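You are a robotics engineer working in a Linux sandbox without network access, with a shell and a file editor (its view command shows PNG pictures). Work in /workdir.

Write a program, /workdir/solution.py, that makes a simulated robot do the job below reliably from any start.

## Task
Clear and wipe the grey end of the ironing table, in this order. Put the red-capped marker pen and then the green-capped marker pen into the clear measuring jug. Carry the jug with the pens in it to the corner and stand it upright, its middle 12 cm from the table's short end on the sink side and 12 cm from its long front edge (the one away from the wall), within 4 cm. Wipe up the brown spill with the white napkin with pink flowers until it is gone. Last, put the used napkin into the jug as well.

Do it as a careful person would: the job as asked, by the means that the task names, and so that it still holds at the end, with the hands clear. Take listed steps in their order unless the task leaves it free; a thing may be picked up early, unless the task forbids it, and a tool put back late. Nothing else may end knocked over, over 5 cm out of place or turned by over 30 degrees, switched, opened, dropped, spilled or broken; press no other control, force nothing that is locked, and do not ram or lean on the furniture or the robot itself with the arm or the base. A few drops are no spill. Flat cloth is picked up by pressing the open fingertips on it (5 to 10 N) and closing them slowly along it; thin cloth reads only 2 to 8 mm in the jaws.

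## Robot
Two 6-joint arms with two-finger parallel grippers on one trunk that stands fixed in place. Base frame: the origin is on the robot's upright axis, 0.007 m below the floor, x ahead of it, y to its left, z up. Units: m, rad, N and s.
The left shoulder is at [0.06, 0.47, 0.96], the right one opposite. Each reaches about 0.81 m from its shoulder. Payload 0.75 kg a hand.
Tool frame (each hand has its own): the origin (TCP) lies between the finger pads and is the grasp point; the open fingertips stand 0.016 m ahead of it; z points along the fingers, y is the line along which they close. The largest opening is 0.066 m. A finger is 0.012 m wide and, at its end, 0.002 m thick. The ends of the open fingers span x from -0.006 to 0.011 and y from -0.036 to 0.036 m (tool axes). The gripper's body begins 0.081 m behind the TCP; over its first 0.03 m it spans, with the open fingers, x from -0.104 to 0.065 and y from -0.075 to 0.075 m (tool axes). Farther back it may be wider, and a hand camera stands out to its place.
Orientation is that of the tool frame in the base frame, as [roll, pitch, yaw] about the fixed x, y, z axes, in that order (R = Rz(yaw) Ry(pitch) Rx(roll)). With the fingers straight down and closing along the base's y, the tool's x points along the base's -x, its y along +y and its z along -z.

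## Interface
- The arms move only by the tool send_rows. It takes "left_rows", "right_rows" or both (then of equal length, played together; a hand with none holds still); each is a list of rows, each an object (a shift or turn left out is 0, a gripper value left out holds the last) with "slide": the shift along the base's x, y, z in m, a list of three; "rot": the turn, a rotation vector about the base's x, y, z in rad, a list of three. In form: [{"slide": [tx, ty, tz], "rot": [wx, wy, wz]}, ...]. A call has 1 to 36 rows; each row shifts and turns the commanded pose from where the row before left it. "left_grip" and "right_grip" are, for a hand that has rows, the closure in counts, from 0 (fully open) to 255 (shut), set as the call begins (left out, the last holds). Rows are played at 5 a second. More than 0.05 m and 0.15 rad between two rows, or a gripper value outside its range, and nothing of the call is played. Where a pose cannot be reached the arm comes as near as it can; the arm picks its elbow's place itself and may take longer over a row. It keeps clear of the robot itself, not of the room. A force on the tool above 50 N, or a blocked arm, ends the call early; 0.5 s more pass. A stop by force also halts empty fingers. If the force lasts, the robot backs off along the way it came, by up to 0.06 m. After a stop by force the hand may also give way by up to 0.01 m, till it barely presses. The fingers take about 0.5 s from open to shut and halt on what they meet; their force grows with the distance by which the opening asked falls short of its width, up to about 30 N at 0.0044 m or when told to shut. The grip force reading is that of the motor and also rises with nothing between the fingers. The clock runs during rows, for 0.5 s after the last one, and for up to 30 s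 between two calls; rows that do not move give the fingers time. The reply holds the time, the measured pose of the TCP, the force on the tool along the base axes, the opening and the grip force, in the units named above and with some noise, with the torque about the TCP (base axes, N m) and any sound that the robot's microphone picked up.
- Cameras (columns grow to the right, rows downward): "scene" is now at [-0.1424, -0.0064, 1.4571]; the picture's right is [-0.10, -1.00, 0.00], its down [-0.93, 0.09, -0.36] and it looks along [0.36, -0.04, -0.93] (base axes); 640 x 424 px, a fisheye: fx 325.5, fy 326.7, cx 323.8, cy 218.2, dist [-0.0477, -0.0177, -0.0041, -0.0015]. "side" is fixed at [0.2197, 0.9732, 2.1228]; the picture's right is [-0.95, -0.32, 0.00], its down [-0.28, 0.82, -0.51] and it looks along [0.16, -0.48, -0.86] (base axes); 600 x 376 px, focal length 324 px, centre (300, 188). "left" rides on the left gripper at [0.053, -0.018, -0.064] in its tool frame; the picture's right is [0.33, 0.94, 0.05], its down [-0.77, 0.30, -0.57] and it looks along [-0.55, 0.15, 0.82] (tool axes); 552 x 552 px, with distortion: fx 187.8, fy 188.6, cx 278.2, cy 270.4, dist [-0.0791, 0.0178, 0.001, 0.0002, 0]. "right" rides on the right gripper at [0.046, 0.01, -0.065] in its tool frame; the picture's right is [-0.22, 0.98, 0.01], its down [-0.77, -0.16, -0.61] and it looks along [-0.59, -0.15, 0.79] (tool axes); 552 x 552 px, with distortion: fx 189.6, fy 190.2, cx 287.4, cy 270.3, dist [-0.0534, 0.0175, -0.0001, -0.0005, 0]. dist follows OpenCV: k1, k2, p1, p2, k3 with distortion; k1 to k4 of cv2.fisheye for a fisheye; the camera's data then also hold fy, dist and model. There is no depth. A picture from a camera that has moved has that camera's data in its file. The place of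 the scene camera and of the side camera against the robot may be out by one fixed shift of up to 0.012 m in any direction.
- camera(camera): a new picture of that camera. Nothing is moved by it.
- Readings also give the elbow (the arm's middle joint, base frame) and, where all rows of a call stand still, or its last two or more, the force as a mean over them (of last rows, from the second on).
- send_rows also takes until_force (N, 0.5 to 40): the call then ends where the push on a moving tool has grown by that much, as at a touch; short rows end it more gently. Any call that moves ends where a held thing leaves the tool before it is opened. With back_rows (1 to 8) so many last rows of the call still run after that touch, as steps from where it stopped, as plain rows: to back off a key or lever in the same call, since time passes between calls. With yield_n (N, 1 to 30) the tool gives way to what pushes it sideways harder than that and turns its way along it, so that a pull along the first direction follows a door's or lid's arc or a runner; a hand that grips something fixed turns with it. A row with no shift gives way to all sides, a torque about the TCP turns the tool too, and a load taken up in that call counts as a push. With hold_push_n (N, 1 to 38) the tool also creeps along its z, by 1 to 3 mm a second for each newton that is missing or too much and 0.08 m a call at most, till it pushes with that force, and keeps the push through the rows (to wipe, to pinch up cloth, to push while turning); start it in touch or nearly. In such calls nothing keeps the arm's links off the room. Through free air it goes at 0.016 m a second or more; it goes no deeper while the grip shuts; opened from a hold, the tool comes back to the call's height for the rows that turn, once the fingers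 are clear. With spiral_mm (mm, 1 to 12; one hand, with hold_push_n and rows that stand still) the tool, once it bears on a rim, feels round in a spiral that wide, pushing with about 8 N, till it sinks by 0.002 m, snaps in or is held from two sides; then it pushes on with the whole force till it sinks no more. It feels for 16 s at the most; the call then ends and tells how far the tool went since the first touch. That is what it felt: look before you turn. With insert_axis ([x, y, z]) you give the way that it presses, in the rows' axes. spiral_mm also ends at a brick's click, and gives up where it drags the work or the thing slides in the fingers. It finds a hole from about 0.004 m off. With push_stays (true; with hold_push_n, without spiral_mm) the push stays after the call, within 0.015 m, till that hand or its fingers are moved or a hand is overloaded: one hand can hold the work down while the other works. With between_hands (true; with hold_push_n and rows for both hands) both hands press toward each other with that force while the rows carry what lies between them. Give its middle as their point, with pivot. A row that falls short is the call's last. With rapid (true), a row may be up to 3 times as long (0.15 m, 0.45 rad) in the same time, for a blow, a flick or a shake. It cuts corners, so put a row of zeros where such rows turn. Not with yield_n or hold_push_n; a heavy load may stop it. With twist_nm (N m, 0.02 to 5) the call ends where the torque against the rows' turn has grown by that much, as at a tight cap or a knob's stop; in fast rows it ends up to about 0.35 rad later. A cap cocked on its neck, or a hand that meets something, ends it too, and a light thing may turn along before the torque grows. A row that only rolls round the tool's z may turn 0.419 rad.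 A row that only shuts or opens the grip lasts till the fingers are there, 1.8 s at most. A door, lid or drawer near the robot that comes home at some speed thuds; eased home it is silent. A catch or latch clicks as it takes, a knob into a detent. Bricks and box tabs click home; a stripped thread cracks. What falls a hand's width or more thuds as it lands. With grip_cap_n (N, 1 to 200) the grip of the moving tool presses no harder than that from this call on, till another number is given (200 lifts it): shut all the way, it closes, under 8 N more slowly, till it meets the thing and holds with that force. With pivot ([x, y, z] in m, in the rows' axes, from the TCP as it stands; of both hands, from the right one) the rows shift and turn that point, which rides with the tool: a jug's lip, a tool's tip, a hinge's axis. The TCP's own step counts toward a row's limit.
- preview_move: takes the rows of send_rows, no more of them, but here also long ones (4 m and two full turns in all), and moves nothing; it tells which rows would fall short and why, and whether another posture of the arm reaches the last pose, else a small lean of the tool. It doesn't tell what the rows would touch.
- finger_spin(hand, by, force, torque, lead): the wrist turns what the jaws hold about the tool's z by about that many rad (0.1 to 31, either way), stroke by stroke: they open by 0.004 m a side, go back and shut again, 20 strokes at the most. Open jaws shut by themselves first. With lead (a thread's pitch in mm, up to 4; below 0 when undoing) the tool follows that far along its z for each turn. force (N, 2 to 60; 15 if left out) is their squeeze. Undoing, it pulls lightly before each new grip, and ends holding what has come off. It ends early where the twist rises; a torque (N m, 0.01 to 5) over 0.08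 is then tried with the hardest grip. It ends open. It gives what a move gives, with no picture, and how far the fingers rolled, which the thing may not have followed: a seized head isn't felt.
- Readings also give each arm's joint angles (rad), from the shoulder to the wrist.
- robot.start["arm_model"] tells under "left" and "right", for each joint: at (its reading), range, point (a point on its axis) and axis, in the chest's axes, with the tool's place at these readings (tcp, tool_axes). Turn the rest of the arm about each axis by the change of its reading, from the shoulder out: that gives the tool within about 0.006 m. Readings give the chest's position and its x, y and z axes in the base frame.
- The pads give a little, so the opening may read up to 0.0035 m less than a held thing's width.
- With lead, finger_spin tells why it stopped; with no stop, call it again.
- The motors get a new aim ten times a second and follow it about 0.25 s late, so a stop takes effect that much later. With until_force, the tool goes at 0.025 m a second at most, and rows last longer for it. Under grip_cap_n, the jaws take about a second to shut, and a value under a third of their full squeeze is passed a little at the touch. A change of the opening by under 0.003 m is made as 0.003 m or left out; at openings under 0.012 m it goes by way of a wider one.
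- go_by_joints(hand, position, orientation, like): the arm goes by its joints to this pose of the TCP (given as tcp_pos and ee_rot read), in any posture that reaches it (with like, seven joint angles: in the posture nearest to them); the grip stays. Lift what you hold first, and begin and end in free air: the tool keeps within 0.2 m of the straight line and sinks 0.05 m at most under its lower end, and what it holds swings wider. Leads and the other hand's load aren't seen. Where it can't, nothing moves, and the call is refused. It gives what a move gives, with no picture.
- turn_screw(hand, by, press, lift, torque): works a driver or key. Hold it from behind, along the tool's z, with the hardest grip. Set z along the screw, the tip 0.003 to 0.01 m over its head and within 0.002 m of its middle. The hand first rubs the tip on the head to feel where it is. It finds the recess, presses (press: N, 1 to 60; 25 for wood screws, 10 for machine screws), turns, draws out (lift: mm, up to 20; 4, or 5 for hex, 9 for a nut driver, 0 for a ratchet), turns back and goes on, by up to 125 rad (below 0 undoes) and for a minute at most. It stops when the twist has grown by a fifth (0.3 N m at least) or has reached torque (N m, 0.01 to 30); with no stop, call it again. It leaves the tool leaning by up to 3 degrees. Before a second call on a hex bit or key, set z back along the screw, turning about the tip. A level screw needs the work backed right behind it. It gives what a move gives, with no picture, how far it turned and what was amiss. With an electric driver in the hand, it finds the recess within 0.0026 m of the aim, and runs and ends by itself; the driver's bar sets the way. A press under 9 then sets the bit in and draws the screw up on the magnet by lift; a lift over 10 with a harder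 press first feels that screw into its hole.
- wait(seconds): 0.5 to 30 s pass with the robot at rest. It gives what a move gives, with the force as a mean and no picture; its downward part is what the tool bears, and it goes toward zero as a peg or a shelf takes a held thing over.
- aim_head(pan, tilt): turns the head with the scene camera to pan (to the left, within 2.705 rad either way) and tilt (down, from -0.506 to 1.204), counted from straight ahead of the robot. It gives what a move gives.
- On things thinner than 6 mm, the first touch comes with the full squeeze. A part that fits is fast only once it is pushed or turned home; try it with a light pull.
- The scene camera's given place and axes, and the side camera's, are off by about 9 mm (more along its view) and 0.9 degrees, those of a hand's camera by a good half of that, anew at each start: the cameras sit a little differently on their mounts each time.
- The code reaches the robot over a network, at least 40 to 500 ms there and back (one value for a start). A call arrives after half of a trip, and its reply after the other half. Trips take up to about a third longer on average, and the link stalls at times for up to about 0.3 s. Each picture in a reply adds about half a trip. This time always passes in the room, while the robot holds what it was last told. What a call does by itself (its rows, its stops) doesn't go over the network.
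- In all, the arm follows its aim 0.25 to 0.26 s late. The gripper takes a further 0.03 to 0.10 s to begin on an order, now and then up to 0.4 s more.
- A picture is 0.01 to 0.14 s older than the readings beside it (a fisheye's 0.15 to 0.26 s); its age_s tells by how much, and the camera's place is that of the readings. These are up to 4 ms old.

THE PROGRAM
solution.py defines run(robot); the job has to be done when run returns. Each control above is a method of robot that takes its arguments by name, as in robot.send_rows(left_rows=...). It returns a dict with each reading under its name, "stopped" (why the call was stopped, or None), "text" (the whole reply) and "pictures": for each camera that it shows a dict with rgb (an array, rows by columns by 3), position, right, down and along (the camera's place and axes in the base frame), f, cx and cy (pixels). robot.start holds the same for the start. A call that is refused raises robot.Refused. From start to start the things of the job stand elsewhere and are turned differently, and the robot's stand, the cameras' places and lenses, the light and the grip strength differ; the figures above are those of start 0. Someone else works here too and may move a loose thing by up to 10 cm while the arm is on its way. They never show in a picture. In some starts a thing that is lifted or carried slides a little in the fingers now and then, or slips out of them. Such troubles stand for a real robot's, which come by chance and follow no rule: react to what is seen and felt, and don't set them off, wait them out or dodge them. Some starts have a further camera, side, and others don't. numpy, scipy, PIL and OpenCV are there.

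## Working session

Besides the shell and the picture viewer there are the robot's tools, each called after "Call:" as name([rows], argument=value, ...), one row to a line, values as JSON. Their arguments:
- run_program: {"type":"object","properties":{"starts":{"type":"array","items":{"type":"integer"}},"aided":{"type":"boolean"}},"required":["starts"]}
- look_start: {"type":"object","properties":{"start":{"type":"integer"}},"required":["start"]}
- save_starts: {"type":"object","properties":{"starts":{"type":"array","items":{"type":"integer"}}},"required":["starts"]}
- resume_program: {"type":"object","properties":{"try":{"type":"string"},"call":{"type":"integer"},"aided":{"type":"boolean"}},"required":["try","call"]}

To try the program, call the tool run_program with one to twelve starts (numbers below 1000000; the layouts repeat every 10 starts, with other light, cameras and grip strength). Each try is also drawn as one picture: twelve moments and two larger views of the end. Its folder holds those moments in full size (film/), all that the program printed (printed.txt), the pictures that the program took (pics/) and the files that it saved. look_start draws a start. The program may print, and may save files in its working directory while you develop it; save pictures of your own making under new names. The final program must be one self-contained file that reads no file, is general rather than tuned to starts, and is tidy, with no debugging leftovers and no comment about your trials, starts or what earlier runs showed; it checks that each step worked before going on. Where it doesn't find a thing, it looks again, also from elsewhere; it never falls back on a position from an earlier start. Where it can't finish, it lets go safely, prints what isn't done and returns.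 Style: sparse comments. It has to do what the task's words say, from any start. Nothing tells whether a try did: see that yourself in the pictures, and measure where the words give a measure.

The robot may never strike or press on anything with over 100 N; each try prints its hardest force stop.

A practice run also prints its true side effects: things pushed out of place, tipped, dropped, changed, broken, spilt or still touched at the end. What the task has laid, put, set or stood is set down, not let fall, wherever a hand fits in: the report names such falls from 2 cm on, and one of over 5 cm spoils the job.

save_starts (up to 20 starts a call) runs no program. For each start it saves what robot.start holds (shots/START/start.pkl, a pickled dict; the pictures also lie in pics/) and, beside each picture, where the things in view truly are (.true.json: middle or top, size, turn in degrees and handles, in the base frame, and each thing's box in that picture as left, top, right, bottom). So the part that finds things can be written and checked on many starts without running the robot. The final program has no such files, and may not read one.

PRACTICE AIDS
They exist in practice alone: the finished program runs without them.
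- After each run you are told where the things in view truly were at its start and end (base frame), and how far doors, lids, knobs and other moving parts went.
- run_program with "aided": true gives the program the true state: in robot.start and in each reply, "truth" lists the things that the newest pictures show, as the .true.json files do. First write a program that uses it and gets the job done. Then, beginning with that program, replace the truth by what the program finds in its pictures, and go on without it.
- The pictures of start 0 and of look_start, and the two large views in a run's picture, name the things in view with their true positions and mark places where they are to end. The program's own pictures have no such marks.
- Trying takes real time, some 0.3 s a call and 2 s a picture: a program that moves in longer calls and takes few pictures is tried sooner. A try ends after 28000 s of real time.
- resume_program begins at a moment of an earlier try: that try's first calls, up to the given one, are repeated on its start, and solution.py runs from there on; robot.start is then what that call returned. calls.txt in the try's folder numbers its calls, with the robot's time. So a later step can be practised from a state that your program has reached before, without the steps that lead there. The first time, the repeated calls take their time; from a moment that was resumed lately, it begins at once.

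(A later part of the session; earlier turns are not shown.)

```bash
cd /workdir && cat parts/30_find.py
```

```text
# ---------------------------------------------------------------- colours and maps

def ramp(x, low, high):
    return np.clip((x - low) / (high - low), 0, 1).astype(np.float32)


def blur(image, sigma):
    return cv2.GaussianBlur(image.astype(np.float32), (0, 0), sigma)


def log_colour(view):
    return np.log(blur(view.rgb, 0.7) + 10)


def stack(views, images, points):
    values, seen = zip(*(v.sample(points, image) for v, image in zip(views, images)))
    return np.array(values), np.array(seen)


def consensus(values, seen, share=0.5):
    """For each cell, this quantile of the views that show it; 0 where none does."""
    seen = seen.reshape(seen.shape + (1,) * (values.ndim - seen.ndim))
    rank = (share * np.maximum(seen.sum(0) - 1, 0)).astype(int)
    chosen = np.take_along_axis(np.sort(np.where(seen, values, np.inf), 0), rank[None], 0)[0]
    return np.where(seen.any(0), chosen, 0).astype(np.float32)


def blobs(mask):
    """The connected parts of a mask, largest first."""
    count, labels, stats, _ = cv2.connectedComponentsWithStats(mask.astype(np.uint8))
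    return [labels == k for k in sorted(range(1, count), key=lambda k: -stats[k, cv2.CC_STAT_AREA])[:40]]


def climb(score, start, steps):
    start = np.array(start, float)
    best = minimize(lambda x: -score(x), start, method="Nelder-Mead", options={
        "initial_simplex": np.vstack([start, start + np.diag(steps)]), "xatol": 5e-4, "fatol": 1e-3, "maxfev": 160})
    return -best.fun, best.x


class Palette:
    """How much each pixel looks like a thing's colour, judged against the table's grey."""

    def __init__(self, grey):
        self.grey = grey

    def tones(self, view):
        return np.moveaxis(log_colour(view) - self.grey, -1, 0)

    def red(self, view):
        r, g, b = self.tones(view)
        return ramp(r - np.maximum(g, b), 0.25, 0.55) * ramp(r + g - 2 * b, 0.35, 0.65) * ramp(r, -0.1, 0.25)

    def green(self, view):
        r, g, b = self.tones(view)
        return ramp(g - r, 0.22, 0.45) * ramp(g - b, 0.15, 0.3)

    def white(self, view):
        tones = self.tones(view)
        return ramp(tones.min(0), 0.25, 0.55) * ramp(np.ptp(tones, axis=0), 0.45, 0.3)

    def pink(self, view):
        r, g, b = self.tones(view)
        return ramp(r - g, 0.15, 0.35) * ramp(b - g, -0.15, -0.03)

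    def cloth(self, view):
        r, g, b = self.tones(view)
        return ramp(r, 0.15, 0.4) * ramp(r - np.maximum(g, b), -0.25, -0.12)

    def brown(self, view):
        r, g, b = self.tones(view)
        return ramp(r - b, 0.08, 0.4) * ramp(g - b, 0.0, 0.12) * ramp(r, 0.35, 0.2)


# ---------------------------------------------------------------- the table

ROUNDED_EDGE = 0.005


@dataclass
class Table:
    corner: np.ndarray
    to_sink: np.ndarray
    to_wall: np.ndarray

    def point(self, from_end, from_front):
        return self.corner - from_end * self.to_sink + from_front * self.to_wall

    def inset(self, p):
        return np.minimum((self.corner - p) @ self.to_sink, (p - self.corner) @ self.to_wall)


def find_table(views, centre, shoulder):
    """The table's front corner on the sink side, and the colour of its grey cover."""
    grid = Grid(centre, 0.69, 0.003)
    colours, seen = stack(views, [log_colour(v) for v in views], grid.points)
    middle = consensus(colours, seen)
    scatter = consensus(norm(colours - middle, axis=-1), seen, 0.7)
    near = (seen.sum(0) >= 5) & (gap(grid.points, shoulder) < gap(centre, shoulder))
    grey = np.median(middle[near & (scatter <= np.median(scatter[near]))], 0)
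    edges, plain = 0, []
    for colour, shown in zip(colours, seen):
        tone = blur(colour - grey, 1)
        slope = (np.gradient(tone, axis=1) + 1j * np.gradient(tone, axis=0)).mean(-1)
        edges += ndimage.binary_erosion(shown, iterations=5) * slope**2 / (abs(slope)**2 + 0.025**2)
        plain.append(ramp(abs(tone.mean(-1)), 0.5, 0.3) * ramp(np.ptp(tone, axis=-1), 0.13, 0.06))
    edges /= seen.sum(0) + 1
    cover = consensus(np.array(plain), seen, 0.35)
    best, span = (0.15, None), np.arange(-230, 231) * grid.step
    for angle in bearing(centre - shoulder) + np.radians(np.arange(-50, 50, 0.5)):
        wall, sink = heading(angle), heading(angle - np.pi / 2)
        points = centre - span[:, None] * sink + span[:, None, None] * wall
        cells = grid.cell(points)
        line, top = lookup((edges * np.exp(-2j * angle)).real.astype(np.float32), cells), lookup(cover, cells)
        score = 1
        for across, sign, length in ((0, 1, 161), (1, -1, 81)):
            drop = np.roll(top, -5, across) * (1 - 0.7 * np.roll(top, 5, across))
            score = score * ndimage.uniform_filter1d(sign * line * drop, length, 1 - across, mode="constant",
                                                     origin=-(length // 2)).clip(0)**0.5
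        peak = np.unravel_index(score.argmax(), score.shape)
        if score[peak] > best[0]:
            best = score[peak], Table(points[peak] + ROUNDED_EDGE * (sink - wall), sink, wall)
    dbg("table score", best[0])
    return best[1], grey


def cover_marks(views, table):
    """Points of the grey cover, at the heights where the views agree on its mottling."""
    grid = Grid(table.point(0.28, 0.16), 0.33, 0.003)
    images = [log_colour(v).mean(-1) for v in views]
    lifts, agreement = np.arange(-0.02, 0.0201, 0.002), []
    for lift in lifts:
        total = squares = 0
        for value, seen in zip(*stack(views, images, grid.points + lift * UP)):
            detail = blur(value, 1) - blur(value, 4)
            calm = ndimage.binary_erosion(seen & (abs(detail) < 0.07), iterations=4)
            total, squares = total + detail * calm, squares + detail**2 * calm
        agreement.append(blur(total**2 - squares, 8) / (blur(squares, 8) + 1e-4))
    agreement, points = np.array(agreement)[:, ::8, ::8], grid.points[::8, ::8]
    weight = (agreement - 0.9 * agreement.max(0)).clip(1e-9)
    points = points + (np.tensordot(lifts, weight, 1) / weight.sum(0))[..., None] * UP
    clear = agreement.max(0) - np.maximum(agreement[0], agreement[-1]) > 0.5
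    return points[clear & (table.inset(points) > 0.03)]


def find_clutter(views, palette, table, known, marks):
    """Points round whatever bulky thing stands on the table, apart from the known points."""
    grid = Grid(table.point(0.4, 0.4), 0.4, 0.004)
    tones = consensus(*stack(views, [log_colour(v) - palette.grey for v in views], grid.points))
    strange = ((np.ptp(tones, axis=-1) > 0.16) | (tones.mean(-1) > 0.4)) & (table.inset(grid.points) > 0.02)
    strange &= cKDTree(known[:, :2]).query(grid.points[..., :2])[0] > 0.015
    strange = cv2.morphologyEx(strange.astype(np.uint8), cv2.MORPH_CLOSE, grid.disc(0.008))
    points = [np.zeros((0, 3))]
    for blob in blobs(cv2.morphologyEx(strange, cv2.MORPH_OPEN, grid.disc(0.028))):
        heights = marks[lookup(blob.astype(np.uint8), grid.cell(marks)[None])[0] > 0, 2] - table.corner[2]
        height = np.percentile(heights, 80) + 0.005 if len(heights) >= 5 else 0.13
        outline = cv2.findContours(blob.astype(np.uint8), cv2.RETR_EXTERNAL, cv2.CHAIN_APPROX_NONE)[0][0][::3, 0]
        points += [grid.point(outline) + z * UP for z in np.arange(height, 0.02, -0.03)]
        points.append(grid.points[::7, ::7][blob[::7, ::7]] + height * UP)
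        dbg("clutter", blob.sum(), len(heights), height)
    return np.vstack(points)


# ---------------------------------------------------------------- pens

@dataclass
class Pen:
    middle: np.ndarray
    axis: np.ndarray
    length: float

    @property
    def radius(self):
        return 0.066 * self.length

    def line(self, start=-0.5, end=0.5):
        return self.middle + np.linspace(start, end, 15)[:, None] * self.length * self.axis

    def points(self, margin=0.0):
        across = np.linalg.svd(self.axis[None])[2][1]
        ring = expm(np.outer(np.arange(8) * np.pi / 4, self.axis)) @ across
        return (self.line()[:, None] + (self.radius + margin) * ring).reshape(-1, 3)

    def seen_from(self, p, R):
        return Pen((self.middle - p) @ R, self.axis @ R, self.length)


def find_pen(views, palette, colour, around, reach):
    """A lying pen with this cap; its axis points to the cap."""
    grid = Grid(around + 0.01 * UP, reach, 0.002)
    cap, seen = stack(views, [getattr(palette, colour)(v) for v in views], grid.points)
    white, _ = stack(views, [palette.white(v) for v in views], grid.points)
    maps = np.dstack([consensus(cap, seen), consensus(white, seen)])
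    along, across = np.arange(-0.59, 0.6, 0.02), np.array([-0.1, -0.04, 0, 0.04, 0.1])
    on_cap, on_barrel = (along > 0.13) & (along < 0.5), (along > -0.42) & (along < 0.1)

    def score(x):
        spots = x[3] * (along[:, None] * heading(x[2]) + across[:, None, None] * heading(x[2] + np.pi / 2))
        values = lookup(maps, grid.cell(at_height(x, 0) + spots))
        c, w = (values[1:4].mean(0) - 0.6 * values[[0, 4]].mean(0)).T
        body = (c - w.clip(0))[on_cap].mean(), (w - c.clip(0))[on_barrel].mean()
        return (0.5 * min(body) + 0.25 * sum(body) + 0.1 * c[abs(along + 0.46) < 0.04].mean()
                - 0.25 * (c + w)[abs(along) > 0.5].mean())

    guesses = []
    for blob in blobs(cv2.erode(maps[..., 0], grid.disc(0.003)) > 0.4):
        spot = grid.points[blob].mean(0)
        guesses.append(max(([*(spot - 0.043 * heading(a))[:2], a, 0.138] for a in np.arange(0, 6.28, 0.1)), key=score))
    fits = [climb(score, x, [0.004, 0.004, 0.06, 0.01]) for x in sorted(guesses, key=score)[-3:]]
    quality, x = max(fits, key=lambda fit: fit[0], default=(0, None))
    dbg("pen", colour, quality, x)
    if quality < 0.5 or not 0.1 < x[3] < 0.18:
        return None
    return Pen(at_height(x, around[2] + 0.063 * x[3]), heading(x[2]), 0.955 * x[3])


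def pen_in_place(view, palette, colour, pen):
    shares = []
    for line, tone in ((pen.line(0.18, 0.45), getattr(palette, colour)), (pen.line(-0.36, 0.05), palette.white)):
        value, seen = view.sample(line[None] + 0.5 * pen.radius * UP, cv2.dilate(tone(view), np.ones((7, 7))))
        shares.append((value[seen].sum() + 1) / (seen.sum() + 1))
    dbg("pen in place", shares)
    return min(shares) > 0.5


# ---------------------------------------------------------------- the jug

@dataclass
class Jug:
    """Its measures are shares of its height; yaw points to the handle."""
    foot: np.ndarray
    height: float
    yaw: float
    BASE, RIM = 0.331, 0.407

    @property
    def middle(self):
        return self.foot + self.height / 2 * UP

    @property
    def top(self):
        return self.foot + self.height * UP

    def radius(self, share=1.0):
        return self.height * (self.BASE + share * (self.RIM - self.BASE))

    def ring(self, angles, share=1.0):
        spout = 0.08 * self.height * np.exp(-(wrap(angles - self.yaw - np.pi) / 0.33)**2) * share**6
        return self.foot + share * self.height * UP + (self.radius(share) + spout)[..., None] * heading(angles)

    def local(self, points):
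        return self.foot + self.height * np.asarray(points) @ about("z", self.yaw).T

    def inside(self, step=0.004):
        span = np.arange(-self.radius(), self.radius(), step)
        cells = np.stack(np.meshgrid(span, span, np.arange(JUG_FLOOR, 1.05 * self.height, step)), -1).reshape(-1, 3)
        return self.foot + cells[gap(cells, 0) < self.radius(cells[:, 2] / self.height) - step]

    def points(self):
        wall = [self.ring(np.linspace(0, 2 * np.pi, 60), share) for share in np.linspace(0, 1, 15)]
        bends = [(0.42, 0.92), (0.62, 0.9), (0.7, 0.72), (0.68, 0.18)]
        handle = [np.linspace((x0, y, z0), (x1, y, z1), 8)
                  for (x0, z0), (x1, z1) in zip(bends, bends[1:]) for y in (-0.08, 0.08)]
        return np.vstack(wall + [self.local(np.vstack(handle))])


class JugFinder:
    """The clear jug shows as a pale disc on the table, a bright line of a rim and a pale handle."""
    ANGLES = np.linspace(0, 2 * np.pi, 72, endpoint=False)

    def __init__(self, views):
        self.views, self.images = views, [log_colour(v).mean(-1) for v in views]

    def evidence(self, points, measure):
        values, seen = stack(self.views, self.images, points)
        seen = seen.all(1)
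        return (measure(*np.swapaxes(values, 0, 1)) * seen).sum((0, -1)) / (seen.sum((0, -1)) + 0.2 * seen.shape[-1])

    def base(self, jug):
        rings = jug.ring(self.ANGLES, 0.02) + np.array([-0.003, 0.003])[:, None, None] * heading(self.ANGLES)
        return self.evidence(rings, lambda inner, outer: ((inner - outer) / 0.12).clip(-1, 1))

    def rim(self, jug, width=0.004):
        rings = jug.ring(self.ANGLES) + np.array([-width, 0, width])[:, None, None] * heading(self.ANGLES)
        return self.evidence(rings, lambda inner, on, outer: ((2 * on - inner - outer) / 0.24).clip(-1, 1))

    def handle(self, jug):
        lines = [[(x, y, 0.89) for x in np.linspace(0.46, 0.62, 8)] for y in (-0.12, -0.04, 0.04, 0.12)]
        return self.evidence(jug.local(lines), lambda a, b, c, d: (np.minimum(b - a, c - d) / 0.1).clip(-0.5, 1))

    def discs(self, grid, heights):
        """The likeliest places of the base."""
        values, seen = stack(self.views, self.images, grid.points)
        seen = ndimage.binary_erosion(seen, np.ones((1, 9, 9)))
        dy, dx = np.gradient(np.array([blur(v, 1) for v in values]), axis=(1, 2))
        slopes = (np.array([dx, dy]) * seen / (np.hypot(dx, dy) + 0.02)).sum(1) / (seen.sum(0) + 0.5)
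        offsets = np.mgrid[-35:36, -35:36][::-1]
        distance, scores = norm(offsets, axis=0), []
        for height in heights:
            ring = np.exp(-(distance - Jug.BASE * height / grid.step)**2)
            kernels = -offsets * ring / np.maximum(distance, 1) / ring.sum()
            scores.append(sum(cv2.filter2D(s, -1, k, borderType=cv2.BORDER_CONSTANT) for s, k in zip(slopes, kernels)))
        score, which = np.max(scores, 0), np.argmax(scores, 0)
        peaks = np.argwhere(score == ndimage.maximum_filter(score, 15))
        return [Jug(grid.points[i, k], heights[which[i, k]], 0.0)
                for i, k in sorted(peaks, key=lambda cell: -score[tuple(cell)])[:3]]

    def fit(self, jug, sized):
        def shaped(x):
            return Jug(at_height(x, jug.foot[2]), jug.height if sized else x[3], x[2])

        def turned():
            return max((replace(jug, yaw=a) for a in self.ANGLES), key=lambda j: self.handle(j) + 4 * self.rim(j))

        def score(x):
            return 0.6 * self.rim(shaped(x), width) + 0.35 * self.base(shaped(x)) + 0.05 * self.handle(shaped(x))

        for width in (0.008, 0.004):
            jug, count = turned(), 3 if sized else 4
            quality, x = climb(score, [*jug.foot[:2], jug.yaw, jug.height][:count], [0.002, 0.002, 0.05, 0.003][:count])
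            jug = shaped(x)
        return quality, jug

    def confirms(self, jug):
        nudges = [np.array([x, y, 0]) for x, y in product(np.linspace(-0.004, 0.004, 5), repeat=2)]
        rim = max(self.rim(replace(jug, foot=jug.foot + nudge)) for nudge in nudges)
        dbg("jug in place", rim)
        return rim > 0.38

    def find(self, around, reach, height=None):
        heights = [height] if height else np.arange(0.115, 0.185, 0.004)
        fits = [self.fit(jug, bool(height)) for jug in self.discs(Grid(around, reach, 0.002), heights)]
        quality, jug = max(fits, key=lambda fit: fit[0])
        dbg("jug", np.array([f[0] for f in fits]), jug, self.rim(jug), self.base(jug), self.handle(jug))
        return jug if quality > 0.35 and self.rim(jug) > 0.25 else None


def find_contents(views, palette, jug):
    """The points in the jug that look like a pen from every side, and the caps' colours among them."""
    points = jug.inside()
    tones, seen = stack(views, [np.dstack([palette.red(v), palette.green(v), palette.white(v)]) for v in views],
                        points[:, None])
    solid = (seen.sum(0) >= 2) & (consensus(tones.sum(-1), seen, 0) > 0.5)
    counts = (((tones > 0.5) & seen[..., None]).sum(0)[solid] >= 2).sum(0)
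    dbg("contents", solid.sum(), counts)
    return points[solid[:, 0]], [colour for colour, count in zip(("red", "green"), counts) if count >= 12]


# ---------------------------------------------------------------- napkin and spill

@dataclass
class Patch:
    """Something flat, as the points of the table that it covers."""
    points: np.ndarray

    @property
    def middle(self):
        return self.points.mean(0)


def napkin_mask(white, pink, size):
    """The largest patch in which white and pink are mixed; size is a flower's in cells."""
    disc = cv2.getStructuringElement(cv2.MORPH_ELLIPSE, (2 * size + 1,) * 2)
    cloth = cv2.morphologyEx((blur(white + pink, size / 6) > 0.45).astype(np.uint8), cv2.MORPH_OPEN, disc)
    flowery = (blur(pink, 2 * size) > 0.03) & (blur(white, 2 * size) > 0.1)
    patches = [b for b in blobs(cloth & flowery) if pink[b].mean() > 0.06 and white[b].mean() > 0.25]
    return ndimage.binary_fill_holes(patches[0]) if patches else None


def find_napkin(views, palette, around, reach):
    grid = Grid(around + 0.003 * UP, reach, 0.003)
    white, seen = stack(views, [palette.white(v) for v in views], grid.points)
    pink, _ = stack(views, [palette.pink(v) for v in views], grid.points)
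    cloth = consensus(white + pink, seen).clip(0, 1)
    pink = np.minimum(cloth, (pink * seen).sum(0) / np.maximum(seen.sum(0), 1))
    mask = napkin_mask(cloth - pink, pink, 5)
    if mask is None or mask.sum() * grid.step**2 < 0.004:
        return None
    return Patch(grid.points[mask])


def napkin_in_place(view, palette, napkin):
    value, seen = view.sample(napkin.points[::5, None], palette.cloth(view))
    dbg("napkin in place", (value[seen] > 0.3).mean(), seen.mean())
    return (value[seen] > 0.3).sum() > 0.8 * seen.sum()


def find_spill(views, palette, table, around, reach):
    grid = Grid(around, reach, 0.002)
    brown = consensus(*stack(views, [palette.brown(v) for v in views], grid.points))
    dark = consensus(*stack(views, [palette.tones(v)[1] for v in views], grid.points)) < -0.15
    wet = ((blur(brown, 1) > 0.5) & dark & (table.inset(grid.points) > 0.01)).astype(np.uint8)
    patches = blobs(cv2.morphologyEx(wet, cv2.MORPH_OPEN, grid.disc(0.008)))
    dbg("spill", [p.sum() for p in patches[:3]])
    return Patch(grid.points[patches[0]]) if patches and patches[0].sum() * grid.step**2 > 0.001 else None


def find_drops(views, palette, spots):
    """Those of these points of the table that look brown in one view and bare in none."""
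    images = [cv2.dilate(np.dstack([palette.brown(v), palette.cloth(v)]), np.ones((3, 3))) for v in views]
    tones, seen = stack(views, images, spots[:, None])
    bare = (seen & (tones.max(-1) < 0.3)).any(0)[:, 0]
    brown = (seen & (tones[..., 0] > 0.4) & (tones[..., 1] < 0.3)).any(0)[:, 0]
    dbg("drops", (brown & ~bare).sum(), "hidden", (~brown & ~bare).mean())
    return spots[brown & ~bare], (~brown & ~bare).mean()


def spot_napkin(view, around):
    """The napkin's rough place in a distant picture: where small pink spots lie thickest on white."""
    grid = Grid(around, 1.1, 0.005)
    colours = log_colour(view)
    tones, seen = view.sample(grid.points, colours - np.median(colours[view.rgb.min(-1) > 20], 0))
    redness, light = tones[..., 0] - tones[..., 1], tones[..., 1].copy()
    ground_redness = cv2.morphologyEx(redness, cv2.MORPH_OPEN, grid.disc(0.03))
    ground_light = cv2.morphologyEx(light, cv2.MORPH_CLOSE, grid.disc(0.03))
    spots = ramp(redness - ground_redness, 0.08, 0.25) * ramp(ground_light - light, 0.1, 0.3)
    score = blur(spots * ramp(abs(ground_redness), 0.25, 0.15) * ramp(ground_light, -0.1, 0.15) * seen, 12)
    dbg("napkin spot", score.max(), score[gap(grid.points, grid.points.reshape(-1, 3)[score.argmax()]) > 0.25].max())
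    return grid.points[blobs(score > 0.7 * score.max())[0]].mean(0) if score.max() > 0.12 else None
```

```bash
cd /workdir && cat parts/40_arm.py parts/45_plan.py
```

```text
# ---------------------------------------------------------------- the arm

class Arm:
    """Moves the left hand to true poses."""

    def __init__(self, robot):
        self.robot = robot
        self.chain = Chain(robot.start)
        self.note(robot.start)
        self.aim, self.shut = self.read_pose, False

    def note(self, reply):
        self.read_pose = (np.array(reply["left_tcp_pos"], float),
                          Rotation.from_euler("xyz", reply["left_ee_rot"]).as_matrix())
        self.width = float(reply["left_gripper_width"])
        self.force = np.array(reply["left_force"], float)
        self.stopped = bool(reply["stopped"]) or "out of reach" in reply["text"]

    @property
    def pose(self):
        return self.chain.as_true(*self.read_pose)

    @property
    def target(self):
        return self.chain.as_true(*self.aim)

    @property
    def holds(self):
        return self.shut and self.width > 0.0008

    def play(self, poses, rest=0, **options):
        """Sends the aim through these true poses; False if it was cut short."""
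        aims = [self.chain.as_read(*pose) for pose in poses]
        aims += [aims[-1] if aims else self.aim] * rest
        for k in range(0, len(aims), 36):
            part = aims[k:k + 36]
            rows = [{"slide": (p - p0).tolist(), "rot": logm(R @ R0.T).tolist()}
                    for (p0, R0), (p, R) in zip([self.aim] + part, part)]
            self.note(self.robot.send_rows(left_rows=rows, **options))
            self.aim = self.read_pose if self.stopped else part[-1]
            if self.stopped:
                return False
        return True

    def path(self, start, end, step, turn):
        """A straight line with the wrist turning by its joints; by the joints alone where the line is out of reach."""
        q0, q1 = self.chain.joints(*start), self.chain.joints(*end)
        count = 1
        while True:
            shares = np.linspace(0, 1, count + 1)
            places, turns = map(np.array, zip(*(self.chain.pose(q0 + s * (q1 - q0)) for s in shares)))
            line = np.linspace(places[0], places[-1], count + 1)
            slack = self.chain.slack(line, turns)
            if slack.min() >= min(0, slack[0], slack[-1]) - 0.02:
                places = line
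            over = max(norm(np.diff(places, axis=0), axis=1).max() / step,
                       norm(logm(turns[1:] @ np.swapaxes(turns[:-1], 1, 2)), axis=1).max() / turn)
            if over <= 1:
                return list(zip(places, turns))[1:]
            count = max(count + 1, int(count * over))

    def move(self, *poses, step=0.03, turn=0.13, rest=0, **options):
        stops = [self.target, *poses]
        return self.play([pose for a, b in zip(stops, stops[1:]) for pose in self.path(a, b, step, turn)],
                         rest, **options)

    def shift(self, by, **options):
        p, R = self.target
        return self.move((p + by, R), **options)

    def steer(self, p, R, within=0.002, tries=3, **options):
        """Moves the aim on by what the soft joints have left undone."""
        for _ in range(tries):
            (at, facing), (aim, turn) = self.pose, self.target
            if norm(p - at) < within and norm(logm(R @ facing.T)) < 0.02:
                break
            if not self.move((p + (aim - at).clip(-0.025, 0.025), R @ facing.T @ turn), step=0.012, rest=1, **options):
                return False
        return True

    def touch_down(self, height):
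        """Sinks in steps until the hand presses on what is expected to stop it at this height."""
        for _ in range(14):
            before = self.pose[0][2]
            if not self.shift(-0.004 * UP):
                return False
            now = self.pose[0][2]
            if before - now < 0.0015 and now - self.target[0][2] > (0.0055 if now < height + 0.005 else 0.013):
                dbg("touch", (now - height) * 1e3, (now - self.target[0][2]) * 1e3)
                return True
        return False

    def travel(self, p, R, height, **options):
        """Goes up to this height, across and down."""
        at, facing = self.pose
        rise, arrive = (self.chain.nearest(at_height(q, max(q[2], height)), turn) for q, turn in ((at, facing), (p, R)))
        return self.move(rise, arrive, self.chain.nearest(p, R), rest=1, **options)

    def grip(self, width, rest=1, **options):
        self.shut = width == 0
        return self.play([], rest, left_grip=int(np.clip(round(255 * (1 - width / OPEN)), 0, 255)), **options)

    def look(self):
        picture = self.robot.camera(camera="left")["pictures"]["left"]
        return HandView(picture, self.chain, self.read_pose, self.width)

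    def look_from(self, p, R):
        self.move(self.chain.nearest(p, R), rest=1)
        return self.look()


# ---------------------------------------------------------------- choosing poses

CLOTH_RELEASE = 0.018


def choices(*options):
    return np.array(list(product(*options)), float).T


def turned(turns, vector):
    return np.einsum("...ij,...j->...i", turns, vector)


class Planner:
    AROUND = np.radians(np.arange(0, 360, 10))

    def __init__(self, chain, table, clutter):
        self.chain, self.table, self.clutter = chain, table, clutter

    def best(self, merit, slack, room, wanted):
        """The candidate with the most merit once its lack of room is counted; room is costly, so ask few."""
        merit = merit + 2 * np.minimum(slack, 0.12)
        winner, most = None, -np.inf
        for k in [k for k in np.argsort(-merit) if slack[k] >= 0][:3000]:
            if merit[k] <= most:
                break
            free = room(k)
            if free > 0 and merit[k] - max(0, 1 - free / wanted) > most:
                winner, most = k, merit[k] - max(0, 1 - free / wanted)
        if winner is None:
            raise Trouble("no pose within reach leaves room for the hand")
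        dbg("   plan", most, "slack", slack[winner], "room", room(winner))
        return winner

    def room(self, p, R, width, *things):
        return clearance(p, R, width, np.vstack([self.clutter[gap(self.clutter, p) < 0.25], *things]), self.table.corner[2])

    def pen_grasp(self, pen, width, others):
        """By one end, with the fingers slanting along it, so that it can be turned nearly upright."""
        way, inset, tilt, roll, lean = choices((-1, 1), (0.022, 0.034, 0.05), (0.7, 0.6, 0.45), (0, np.pi),
                                               np.linspace(-0.5, 0.5, 11))
        along = way[:, None] * pen.axis
        R = pointing(bearing(along), tilt, roll, lean)
        spot = pen.middle - along * (pen.length / 2 - inset)[:, None]
        back = (tip_drop(R, 2 * pen.radius) - pen.radius) / -R[:, 2, 2]
        p = spot - back[:, None] * R[:, :, 2]
        merit = 2 * tilt - 0.3 * (roll > 0) - 15 * inset - 2 * abs(lean) - 0.3 * (self.table.inset(spot) < 0.01)
        slack = np.minimum(self.chain.slack(p, R), self.chain.slack(p + 0.04 * UP, R))
        k = self.best(merit, slack, lambda k: min(self.room(p[k] + z * UP, R[k], width, others) for z in (0, 0.05)), 0.012)
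        dbg("   pen grasp", way[k], inset[k], tilt[k], roll[k], lean[k])
        return p[k], R[k], replace(pen, axis=along[k])

    def pen_drop(self, held, jug, width, contents):
        """The pose at which the held pen, given in the tool frame, stands on the jug's bottom."""
        azimuth, slant, side, offset, hover = choices(self.AROUND, np.linspace(0.1, 0.7, 7), np.linspace(-0.3, 0.3, 5),
                                                      np.linspace(-0.2, 0.8, 6), (0.002, 0.008))
        upright = about("y", -np.arctan2(held.axis[0], held.axis[2]))
        R = pointing(azimuth, slant, np.pi * (held.axis[0] > 0), side) @ upright
        play = jug.radius(0) - held.radius - 0.004
        foot = jug.foot + (offset * play)[:, None] * heading(azimuth) + (0.07 * side)[:, None] * heading(azimuth + np.pi / 2)
        p = foot + (JUG_FLOOR + hover + held.radius * np.sin(slant))[:, None] * UP - turned(R, held.line()[-1])
        spare = play - gap(foot, jug.foot)
        merit = 40 * np.minimum(spare, 0.012) - 0.5 * abs(side) - 0.2 * abs(slant - 0.35) - 25 * hover
        if len(contents):
            body = p + np.array([turned(R, point) for point in held.line()[::3]])
            way_in = body[-1] + np.linspace(0, jug.height, 7)[:, None, None] * UP
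            distance = cKDTree(contents).query(np.vstack([body, way_in]), distance_upper_bound=held.radius)[0]
            merit -= 1.5 * (1 - distance / held.radius).clip(0).mean(0)
        slack = np.minimum(self.chain.slack(p, R), self.chain.slack(p + (jug.height + 0.015) * UP, R))
        wall = jug.points()
        k = self.best(merit, np.where(spare < 0, -1, slack), lambda k: self.room(p[k], R[k], width, wall), 0.015)
        dbg("   pen drop", wrap(azimuth[k] - self.chain.azimuth(jug.foot)), slant[k], side[k], offset[k], spare[k])
        return p[k], R[k]

    def jug_carry(self, jug, goal, width, contents, away_from):
        """A pinch of the rim, and the turn that the jug makes on its way to the goal."""
        angle, tilt, roll, turn = choices(self.AROUND, np.linspace(-0.6, 0.6, 9), (0, np.pi), np.linspace(-2.4, 2.4, 13))
        R = pointing(angle + np.pi / 2, tilt, roll, Jug.RIM - Jug.BASE)
        p = jug.ring(angle, 1 - 0.016 / jug.height) - 0.001 * heading(angle)
        poses = [carried((p, R), jug.foot, jug.foot + s * (goal - jug.foot) + z * UP, s * turn)
                 for s, z in ((0, 0), (0, 0.06), (0.33, 0.04), (0.67, 0.04), (1, 0.06), (1, 0))]
        slack = np.min([self.chain.slack(*pose) for pose in poses], 0)
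        rolls = np.array([self.chain.joints(*pose)[:, 5] for pose in poses])
        from_handle = abs(wrap(angle - jug.yaw))
        slack[(abs(np.diff(rolls, axis=0)).max(0) > 2) | (from_handle < 0.7) | (from_handle > 2.3)] = -1
        facing = np.cos(jug.yaw + turn - bearing(away_from - goal))
        merit = -0.8 * abs(tilt) - 0.1 * abs(turn) - 0.5 * np.maximum(facing, -0.2)
        handle = jug.points()[gap(jug.points(), jug.foot) > 0.5 * jug.height]
        k = self.best(merit, slack, lambda k: self.room(p[k], R[k], width, handle, contents), 0.015)
        dbg("   jug carry", wrap(angle[k] - self.chain.azimuth(jug.foot)), tilt[k], roll[k], turn[k])
        return p[k], R[k], turn[k]

    def cloth_pinch(self, cloth, others):
        """Both fingertips level on the cloth, as near to its middle as the arm reaches."""
        spots, tree = cloth.points[::max(1, len(cloth.points) // 500)], cKDTree(cloth.points)
        which, swing, tilt = choices(range(len(spots)), (-0.8, -0.4, 0, 0.4, 0.8), np.linspace(0, 0.7, 8))
        spots = spots[which.astype(int)]
        R = pointing(self.chain.azimuth(spots) + swing, tilt)
        p = spots + (self.table.corner[2] - spots[:, 2] + tip_drop(R, OPEN))[:, None] * UP
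        around = [0.04 * R[:, :, 1], -0.04 * R[:, :, 1], *0.025 * heading(self.AROUND[::9])]
        off_cloth = np.max([tree.query(spots + d)[0] for d in around], 0)
        merit = -20 * gap(spots, cloth.middle) - tilt**2 - 0.2 * abs(swing) - 60 * np.maximum(off_cloth - 0.003, 0)
        slack = np.minimum(self.chain.slack(p, R), self.chain.slack(p + 0.03 * UP, R)) - 0.02
        slack[self.table.inset(spots) < 0.04] = -1
        k = self.best(merit, slack, lambda k: self.room(p[k], R[k], OPEN, others), 0.015)
        dbg("   cloth pinch", gap(spots[k], cloth.middle), gap(spots[k], self.chain.shoulder), swing[k], tilt[k], off_cloth[k])
        return p[k], R[k]

    def strokes(self, stain, jug):
        """Poses that come in from the side away from the jug and go to and fro over the stain, where there is room."""
        middle, wall = stain.middle, jug.points()
        along = heading(bearing(jug.foot - middle))
        axes = np.array([along, np.cross(UP, along)])
        extent = (stain.points - middle) @ axes.T
        (back, right), (ahead, left) = extent.min(0) - (0.025, 0.005), extent.max(0) + (0.015, 0.005)
        lanes = np.linspace(right, left, int(np.ceil((left - right) / 0.035)) + 1)
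        turns = [(back - 0.03, 0), (ahead, 0)]
        for n, lane in enumerate(lanes):
            turns += [(ahead, lane), (back, lane)][::(-1)**n]
        turns.append((-turns[-1][0] / 2, 0))
        track = middle + np.vstack([np.linspace(a, b, int(norm(np.subtract(b, a)) / 0.018) + 1, endpoint=False)
                                    for a, b in zip(turns, turns[1:])]) @ axes
        swing, tilt, roll = choices(np.linspace(-1.6, 1.6, 9), np.linspace(0, 0.6, 5), np.linspace(-1.6, 1.6, 9))
        R = pointing(self.chain.azimuth(middle) + swing, tilt, roll)
        to_tcp = tip_drop(R, 0)[:, None] * UP - TIP * R[:, :, 2] * (1, 1, 0)
        home = middle - 0.03 * along - 0.02 * self.table.to_wall
        outline = track[(track @ heading(self.AROUND[::4]).T).argmax(0)]

        def drawn_in(spot, k):
            for q in np.linspace(spot, home, int(gap(spot, home) / 0.006) + 2):
                if self.chain.slack(q + to_tcp[k], R[k]) >= 0 and self.room(q + to_tcp[k], R[k], 0.004, wall) > 0.018:
                    return q
            return None

        best, least = None, np.inf
        effort = 0.012 * tilt + 0.001 * abs(roll) + 0.0005 * abs(swing)
        for k in np.argsort(effort):
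            cost = effort[k]
            for spot in [home, *outline]:
                q = drawn_in(spot, k) if cost < least else None
                cost += np.inf if q is None else gap(q, spot) / len(outline)
            if cost < least:
                best, least = k, cost
        if best is None:
            raise Trouble("the hand has no room at the spill")
        spots = [q for q in (drawn_in(spot, best) for spot in track) if q is not None]
        dbg("   strokes", swing[best], tilt[best], roll[best], least, len(track), len(spots), cdist(stain.points, spots).min(1).max())
        return [(q + to_tcp[best], R[best]) for q in spots]

    def stuffing(self, jug):
        """The hand upright in the jug's mouth."""
        depth, tilt, roll = choices((0.03, 0.022, 0.014, 0.006), (0, 0.15, 0.3), np.linspace(-0.8, 0.8, 5))
        p, R, wall = jug.top - depth[:, None] * UP, pointing(self.chain.azimuth(jug.foot), tilt, roll), jug.points()
        k = self.best(20 * depth - tilt - 0.1 * abs(roll), self.chain.slack(p, R),
                      lambda k: self.room(p[k], R[k], CLOTH_RELEASE, wall), 0.012)
        dbg("   stuffing", depth[k], tilt[k], roll[k])
        return p[k], R[k]


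def carried(pose, start, end, turn):
    """The hand's pose once what it holds has gone from start to end and turned about the upright."""
    swing = about("z", turn)
    return end + turned(swing, pose[0] - start), swing @ pose[1]
```

```bash
cd /workdir && cat parts/50_job.py; cat dev/harness.py
```

```text
# ---------------------------------------------------------------- the job

# Viewpoints over the table: azimuth from the napkin's, distance from the shoulder, tilt, roll, side tilt.
FIRST_VIEWS = [(-0.4, 0.42, 0.1, -0.3, 0.3), (-0.05, 0.56, 0.3, 0.0, 0.1), (0.15, 0.40, 0.2, 0.0, 0.0),
               (0.55, 0.48, 0.2, 0.0, -0.35)]
CLOSER_VIEWS = [(0.42, 0.52, 0.45, 0.0, -0.4), (0.36, 0.49, 0.1, -1.6, -0.5), (0.5, 0.5, 0.45, -2.4, -0.45),
                (0.3, 0.6, 0.6, -2.4, 0.1), (-0.24, 0.52, 0.25, -0.8, -0.4), (-0.05, 0.6, 0.55, 0.8, -0.3),
                (0.2, 0.56, 0.35, 2.4, 0.4), (-0.35, 0.47, 0.4, 1.6, 0.45)]
# Places of the table to search, from its end and its front, with tilt, roll and side tilt.
SEARCH_VIEWS = [((0.5, 0.25), 0.3, 0.0, 0.1), ((0.3, 0.3), 0.4, 0.0, 0.0), ((0.08, 0.25), 0.3, 0.0, -0.1),
                ((0.15, 0.35), 0.6, -2.4, 0.0), ((0.35, 0.2), 0.5, -2.4, 0.0)]
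NAMES = {"red": "red pen", "green": "green pen"}
CLEAR = 0.23
CLOTH_CLEAR = 0.36


class Job:
    def __init__(self, robot):
        self.robot, self.arm = robot, Arm(robot)
        self.chain = self.arm.chain
        self.table = self.palette = self.planner = self.taken_from = self.jug_height = None
        self.things = {}
        self.contents = np.zeros((0, 3))
        self.hang = 0.0

    @property
    def jug(self):
        return self.things["jug"]

    def height(self, over_table):
        return self.table.corner[2] + over_table

    # ------------------------------------------------------------ looking

    def napkin_azimuth(self):
        for park in (None, -0.6, 1.6):
            if park is not None:
                self.arm.move((self.chain.shoulder + 0.25 * heading(park) + 0.2 * UP, pointing(park)))
            for pan in (0.8, 1.4, 0.2):
                self.robot.aim_head(pan=pan, tilt=0.6)
                view = View(self.robot.camera(camera="scene")["pictures"]["scene"])
                spot = spot_napkin(view, self.chain.shoulder - 0.18 * UP)
                if spot is not None:
                    return self.chain.azimuth(spot)
        raise Trouble("the table with the napkin is not in sight")

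    def survey(self):
        """Looks the table over from many sides, which also calibrates the arm."""
        azimuth, shoulder, views = self.napkin_azimuth(), self.chain.shoulder, []
        centre, over = shoulder + 0.62 * heading(azimuth) - 0.18 * UP, 0.32
        for plan, swing in ((FIRST_VIEWS, 0), (CLOSER_VIEWS, 0), (FIRST_VIEWS, -0.2), (CLOSER_VIEWS, -0.12)):
            for off, distance, *turn in plan:
                p = at_height(shoulder + distance * heading(azimuth + swing + off), centre[2] + over)
                views.append(self.arm.look_from(p, pointing(azimuth + swing + off, *turn)))
            top, marks = level(self.chain, views, calibrate(self.chain, views, centre), centre)
            dbg("CAL", len(marks), np.degrees(self.chain.errors[:9]).round(2), (self.chain.errors[9:] * 1e3).round(1), top)
            if top is None:
                continue
            centre[2], over = top, 0.27
            if len(views) > len(FIRST_VIEWS) and self.map_table(views, centre):
                break
        else:
            raise Trouble("the table's corner was not found")
        for name in ("red", "green", "jug", "napkin", "spill"):
            self.things[name] = self.find(name, views, self.table.point(0.28, 0.25), 0.42)
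        known = [thing.points if isinstance(thing, Patch) else thing.points() for thing in self.things.values() if thing]
        clutter = find_clutter(views, self.palette, self.table, np.vstack([self.table.corner, *known]), marks)
        self.planner = Planner(self.chain, self.table, clutter)
        for name, thing in self.things.items():
            if thing is None:
                self.locate(name)
        self.jug_height = self.jug.height

    def map_table(self, views, centre):
        table, _ = find_table(views, centre, self.chain.shoulder)
        top = table and level(self.chain, views, cover_marks(views, table), table.point(0.28, 0.16))[0]
        if top is None:
            return False
        self.table, grey = find_table(views, at_height(centre, top), self.chain.shoulder)
        self.palette = Palette(grey)
        return self.table is not None

    def find(self, name, views, around, reach):
        around = at_height(around, self.height(0))
        if name == "jug":
            return JugFinder(views).find(around, reach, self.jug_height)
        if name == "napkin":
            return find_napkin(views, self.palette, around, reach + 0.13)
        if name == "spill":
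            return find_spill(views, self.palette, self.table, around, reach)
        return find_pen(views, self.palette, name, around, reach)

    def view_of(self, target, over_table, tilt, roll=0.0, side=0.0):
        R = pointing(self.chain.azimuth(target), tilt, roll, side)
        p = target + R[:, 2] * (self.height(over_table) - target[2]) / R[2, 2]
        self.arm.travel(p, R, self.height(CLEAR))
        return self.arm.look()

    def close_views(self, name):
        middle = self.things[name].middle
        if name == "jug":
            return [self.view_of(self.jug.top, CLEAR, 0.1, 0.0, side) for side in (-0.3, 0.3)]
        if name == "napkin":
            return [self.view_of(middle, CLEAR, 0.65, -2.4, 0.1), self.view_of(middle, CLEAR, 0.5, -1.2, -0.15)]
        return [self.view_of(middle, CLEAR, 0.25, 0.0, side) for side in (-0.15, 0.15)]

    def locate(self, name):
        """Looks at a thing where it was last seen; if it is gone, looks the table over for it."""
        for _ in range(4):
            if self.things[name] is None:
                views = [self.view_of(self.table.point(*spot), 0.3, *turn) for spot, *turn in SEARCH_VIEWS]
                self.things[name] = self.find(name, views, self.table.point(0.3, 0.25), 0.45)
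            last = self.things[name]
            if last is not None:
                views = self.close_views(name)
                found = self.things[name] = self.find(name, views, last.middle, 0.2)
                if found is not None and gap(found.middle, last.middle) < (0.15 if name == "napkin" else 0.025):
                    return views
        raise Trouble(f"the {NAMES.get(name, name)} was not found")

    # ------------------------------------------------------------ letting go

    def release(self, width, rise):
        self.arm.grip(width, rest=3)
        self.taken_from = None
        p, R = self.arm.target
        self.arm.move(self.chain.nearest(p + rise * UP, R), step=0.015)
        self.arm.grip(OPEN)

    def withdraw(self):
        """Puts back what the hand holds and lifts it clear."""
        if self.taken_from is not None and self.arm.holds:
            p, R = self.taken_from
            self.arm.travel(p + 0.03 * UP, R, max(p[2] + 0.05, self.arm.pose[0][2]), step=0.02)
            self.arm.touch_down(p[2])
            self.release(self.arm.width + 0.02, 0.07)
        if self.table is not None:
            p, R = self.arm.pose
            self.arm.travel(at_height(p, self.height(0.28)), R, self.height(0.28))

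    # ------------------------------------------------------------ pens

    def put_pen(self, colour):
        for _ in range(7):
            held = self.take_pen(colour)
            if held is None:
                continue
            self.lower_pen(held)
            self.release(2 * held.radius + 0.008, 0.08)
            views = [self.arm.look()] + self.locate("jug")
            self.contents, colours = find_contents(views, self.palette, self.jug)
            if colour in colours:
                del self.things[colour]
                return
        raise Trouble(f"the {NAMES[colour]} does not stay in the fingers")

    def take_pen(self, colour):
        """Returns the pen as it lies in the hand, or None."""
        arm, before = self.arm, None
        for _ in range(4):
            views, pen = self.locate(colour), self.things[colour]
            others = [self.jug]
            for other in set(NAMES) & set(self.things) - {colour}:
                self.things[other] = self.find(other, views, self.things[other].middle, 0.2) or self.things[other]
                others.append(self.things[other])
            width = 2 * pen.radius + 0.022
            p, R, pen = self.planner.pen_grasp(pen, width, np.vstack([thing.points() for thing in others]))
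            arm.travel(p + 0.05 * UP, R, self.height(CLEAR))
            if pen_in_place(arm.look(), self.palette, colour, self.things[colour]) or unmoved(pen, before):
                break
            before = pen
        arm.grip(width)
        arm.steer(p + 0.018 * UP, R, 0.003)
        arm.steer(p + 0.006 * UP, R, tries=1)
        arm.touch_down(p[2])
        arm.grip(0, rest=2)
        held, self.taken_from = pen.seen_from(*arm.pose), (p, R)
        held.middle[1] = held.axis[1] = 0
        arm.shift(0.06 * UP, step=0.015)
        if pen.radius < arm.width < 3 * pen.radius:
            return held
        self.withdraw()
        self.release(width, 0)
        return None

    def lower_pen(self, held):
        """Stands the held pen in the jug; ends early if it slips out."""
        arm = self.arm

        def look():
            at, facing = arm.pose
            return arm.look().hide(at + held.points(0.003) @ facing.T)

        doubted = None
        for attempt in range(6):
            jug = self.jug
            p, R = self.planner.pen_drop(held, jug, 2 * held.radius + 0.008, self.contents)
            over = p + (jug.height + 0.02) * UP
            arm.travel(over, R, over[2] + 0.02)
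            for rise in (None, 0.05):
                if rise and arm.holds:
                    arm.move((p + rise * UP, R), step=0.015, rest=1)
                if not arm.holds:
                    return
                if not (unmoved(jug, doubted) or JugFinder([look()]).confirms(jug)):
                    break
            else:
                if arm.steer(p + 0.025 * UP, R, 0.003, tries=2):
                    arm.steer(p, R, tries=1)
                return
            views = []
            for side in (-0.04, 0.04):
                back = R[:, 2] * (over[2] - jug.foot[2]) / R[2, 2] + (side * (1 + attempt)) * R[:, 1]
                arm.travel(at_height(jug.foot + back, over[2] + 0.02), R, over[2] + 0.02)
                views.append(look())
            found = self.find("jug", views, jug.foot, 0.25)
            if found is not None:
                self.contents = self.contents + found.foot - jug.foot
                self.things["jug"], doubted = found, jug
        raise Trouble("the jug was not found")

    # ------------------------------------------------------------ the jug

    def place_jug(self):
        goal = self.table.point(0.12, 0.12)
        for _ in range(7):
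            if gap(self.jug.foot, goal) < 0.018:
                return
            self.carry_jug(goal)
            views = self.locate("jug")
            self.contents, _ = find_contents(views, self.palette, self.jug)
            dbg("goal", goal, self.jug.foot)
        raise Trouble("the jug does not stay in the fingers")

    def carry_jug(self, goal):
        arm, jug, width = self.arm, self.jug, 0.024
        p, R, turn = self.planner.jug_carry(jug, goal, width, self.contents, self.things["spill"].middle)
        arm.travel(p + 0.06 * UP, R, self.height(CLEAR))
        if not JugFinder([arm.look()]).confirms(jug):
            return
        arm.grip(width)
        arm.steer(p + 0.042 * UP, R, 0.003)
        arm.steer(p, R, 0.003, tries=2)
        arm.grip(0, rest=2)
        grasp = self.taken_from = arm.pose
        shares = np.linspace(0, 1, 3 + int(max(gap(goal, jug.foot) / 0.014, abs(turn) / 0.08)))
        way = [carried(grasp, jug.foot, jug.foot + s * (goal - jug.foot) + 0.05 * UP, s * turn) for s in shares]
        p, R = carried(grasp, jug.foot, goal, turn)
        if (arm.holds and arm.shift(0.055 * UP, step=0.012) and arm.play(way, rest=1)
                and arm.move((p + 0.025 * UP, R), step=0.01) and arm.steer(p + 0.012 * UP, R, tries=1)):
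            arm.touch_down(p[2])
        elif arm.holds:
            arm.touch_down(grasp[0][2])
        self.release(width, 0.085)

    # ------------------------------------------------------------ the napkin

    def take_napkin(self):
        """Pinches the napkin by its middle, after sliding it nearer if that is out of reach."""
        arm, before, slides = self.arm, None, 0
        for _ in range(8):
            self.release(OPEN, 0.03)
            self.locate("napkin")
            napkin = self.things["napkin"]
            p, R = self.planner.cloth_pinch(napkin, self.jug.points())
            arm.travel(p + 0.06 * UP, R, self.height(CLEAR))
            if not (napkin_in_place(arm.look(), self.palette, napkin) or unmoved(napkin, before)):
                before = napkin
                continue
            arm.move((p + 0.025 * UP, R), step=0.015)
            arm.steer(p + 0.008 * UP, R, tries=1)
            arm.touch_down(p[2] + 0.002)
            short = (napkin.middle - p) @ self.table.to_wall
            if short > 0.04 and slides < 2:
                arm.shift(-min(short - 0.01, 0.075) * self.table.to_wall, step=0.012)
                slides += 1
                continue
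            for width in np.linspace(OPEN, 0, 6)[1:]:
                arm.grip(width)
            self.taken_from, self.hang = (p, R), max(0.19, gap(napkin.points, p).max())
            if arm.holds and arm.shift(0.06 * UP, step=0.015) and arm.holds:
                return
        raise Trouble("the napkin does not stay in the fingers")

    def look_past_napkin(self, target, side):
        """A view of the target from beside it, where the hanging napkin hides little."""
        R = pointing(self.chain.azimuth(target), 0.15)
        p = target + 0.15 * side * R[:, 1] - 0.03 * self.table.to_wall
        self.arm.travel(at_height(p, self.height(CLOTH_CLEAR)), R, self.height(CLOTH_CLEAR), step=0.035)
        return self.arm.look()

    def wipe(self):
        arm, spill = self.arm, self.things["spill"]
        spots = Grid(spill.middle, 0.12, 0.002).points.reshape(-1, 3)
        spots = spots[(cKDTree(spill.points).query(spots)[0] < 0.03) & (gap(spots, self.jug.foot) > self.jug.radius())]
        stain = spill
        for attempt in range(6):
            if not arm.holds:
                self.take_napkin()
            strokes = self.planner.strokes(stain, self.jug)
            p, R = strokes[0]
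            dbg_state(self)
            if arm.travel(p + 0.2 * UP, R, self.height(CLOTH_CLEAR)) and arm.move((p + 0.014 * UP, R), step=0.02):
                arm.touch_down(p[2] + 0.004)
                lead = arm.target[0] - p
                arm.play([(q + lead, R) for q, _ in strokes])
                dbg_shots(self, ("scene",))
            if not arm.holds:
                continue
            views = [self.look_past_napkin(spill.middle, side) for side in (1, -1)]
            drops, hidden = find_drops(views, self.palette, spots)
            if hidden < 0.1 and len(drops) <= 8 * attempt + 5:
                return
            stain = Patch(drops) if len(drops) > 5 else spill
        raise Trouble("some of the spill remains")

    def stow_napkin(self):
        arm = self.arm
        dbg_state(self)
        views = [self.look_past_napkin(self.jug.foot, 1)]
        self.things["jug"] = self.find("jug", views, self.jug.foot, 0.25) or self.jug
        jug = self.jug
        p, R = self.planner.stuffing(jug)
        top = jug.top + (self.hang + 0.03) * UP
        tilted = about("z", self.chain.azimuth(top)) @ about("y", -0.5) @ about("z", -self.chain.azimuth(top)) @ R
        arm.travel(top, tilted, top[2])
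        dbg_shots(self, ("scene",))
        heights = np.arange(self.hang + 0.01, 0.085, -0.0025)
        angles = 0.55 * np.arange(len(heights))
        circling = [(jug.top + z * UP + 0.65 * jug.radius() * min(1, a) * heading(a), tilted) for z, a in zip(heights, angles)]
        arm.move(*circling, (jug.top + 0.07 * UP, tilted))
        dbg_shots(self, ("scene",))
        arm.move((jug.top + 0.03 * UP, R), (p + 0.025 * UP, R), step=0.015)
        arm.steer(p, R, tries=1)
        self.release(CLOTH_RELEASE, 0.12)
        dbg_shots(self, ("scene",))
        self.locate("jug")
        dbg_state(self)


def unmoved(thing, before):
    return before is not None and gap(thing.middle, before.middle) < 0.008


def run(robot):
    job = Job(robot)
    steps = [("looking the table over", job.survey),
             ("putting the red pen into the jug", lambda: job.put_pen("red")),
             ("putting the green pen into the jug", lambda: job.put_pen("green")),
             ("standing the jug at the corner", job.place_jug),
             ("wiping up the spill", job.wipe),
             ("putting the napkin into the jug", job.stow_napkin)]
    while steps:
        try:
            dbg("STEP", steps[0][0])
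            steps[0][1]()
            dbg_state(job)
        except (Trouble, robot.Refused) as trouble:
            print(f"Stopped: {trouble}. Not done: {'; '.join(name for name, _ in steps)}.")
            break
        steps.pop(0)
    job.withdraw()


import pickle as _pk, time as _time, traceback as _tb
np.set_printoptions(precision=4, suppress=True, linewidth=200)
_LOG = []
_F = open('dbg.txt', 'w')
def dbg(*a):
    print(f'[{len(_LOG)-1}]', *[round(float(x), 4) if isinstance(x, (float, np.floating)) else x for x in a], file=_F, flush=True)
class _Rob:
    def __init__(s, r):
        s._r = r; s.start = r.start; s.Refused = r.Refused; _LOG.append(('start', {}, r.start))
    def __getattr__(s, n):
        if n.startswith('_'): raise AttributeError(n)
        def f(**k):
            t = _time.time(); o = getattr(s._r, n)(**k); _LOG.append((n, k, o))
            if n == 'camera': pass
            elif 'left_tcp_pos' in o:
                extra = [l for l in o['text'].split('\n') if not l.startswith(('time', 'left_', 'right', 'chest', 'head pan', 'left joints allow'))]
                dbg('  ', n.replace('send_rows', ''), len(k.get('left_rows', [])), np.sum([r['slide'] for r in k.get('left_rows', [])], 0).round(3), {a: b for a, b in k.items() if a != 'left_rows'} or '', 't', o['time'], o['left_tcp_pos'], 'F', o['left_force'], 'w', o['left_gripper_width'], o['left_grasp_force'], o['stopped'] or '', extra or '')
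            return o
        return f
_run = run
def run(robot):
    try:
        _run(_Rob(robot))
    except BaseException:
        dbg(_tb.format_exc()); raise
    finally:
        _pk.dump(_LOG, open('log.pkl', 'wb'))
def _plain(v):
    if isinstance(v, dict): return {k: _plain(x) for k, x in v.items()}
    if type(v).__name__ in ('Table', 'Palette', 'Jug', 'Pen', 'Patch'): return ('@', type(v).__name__, dict(vars(v)))
    return v
def _unplain(v):
    if isinstance(v, dict): return {k: _unplain(x) for k, x in v.items()}
    if isinstance(v, tuple) and len(v) == 3 and isinstance(v[0], str) and v[0] == '@': return globals()[v[1]](**v[2])
    return v
def dbg_state(job):
    s = _plain({k: v for k, v in vars(job).items() if k not in ('robot', 'arm', 'chain', 'planner', 'views')})
    _pk.dump((s, job.chain.errors, job.chain.lean, job.arm.aim, job.planner.clutter, {k: _START.get(k, _LOG[0][-1].get(k)) for k in ('arm_model', 'chest position')}), open(f'state{len(_LOG)-1}.pkl', 'wb'))
    dbg('STATE saved')
_START = {}
def _restore(robot, blob):
    import base64
    s, e, lean, aim, clutter, st = _pk.loads(base64.b64decode(blob)); _START.update(st)
    robot.start = {**robot.start, **robot.wait(seconds=0.5), **st}
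    job = Job(robot); vars(job).update(_unplain(s)); job.chain.errors, job.chain.lean, job.arm.aim = e, lean, aim
    job.planner = Planner(job.chain, job.table, clutter)
    return job

def dbg_shots(job, cams=('scene', 'side')):
    for c in cams:
        try: o = job.robot.camera(camera=c)
        except job.robot.Refused: continue
        for t in o.get('truth') or []:
            if 'napkin' in t['name'] and c == cams[0]: dbg('   NAP', t.get('centre'), t.get('own_corners'), t.get('top_z'), t.get('lies_open'))
```

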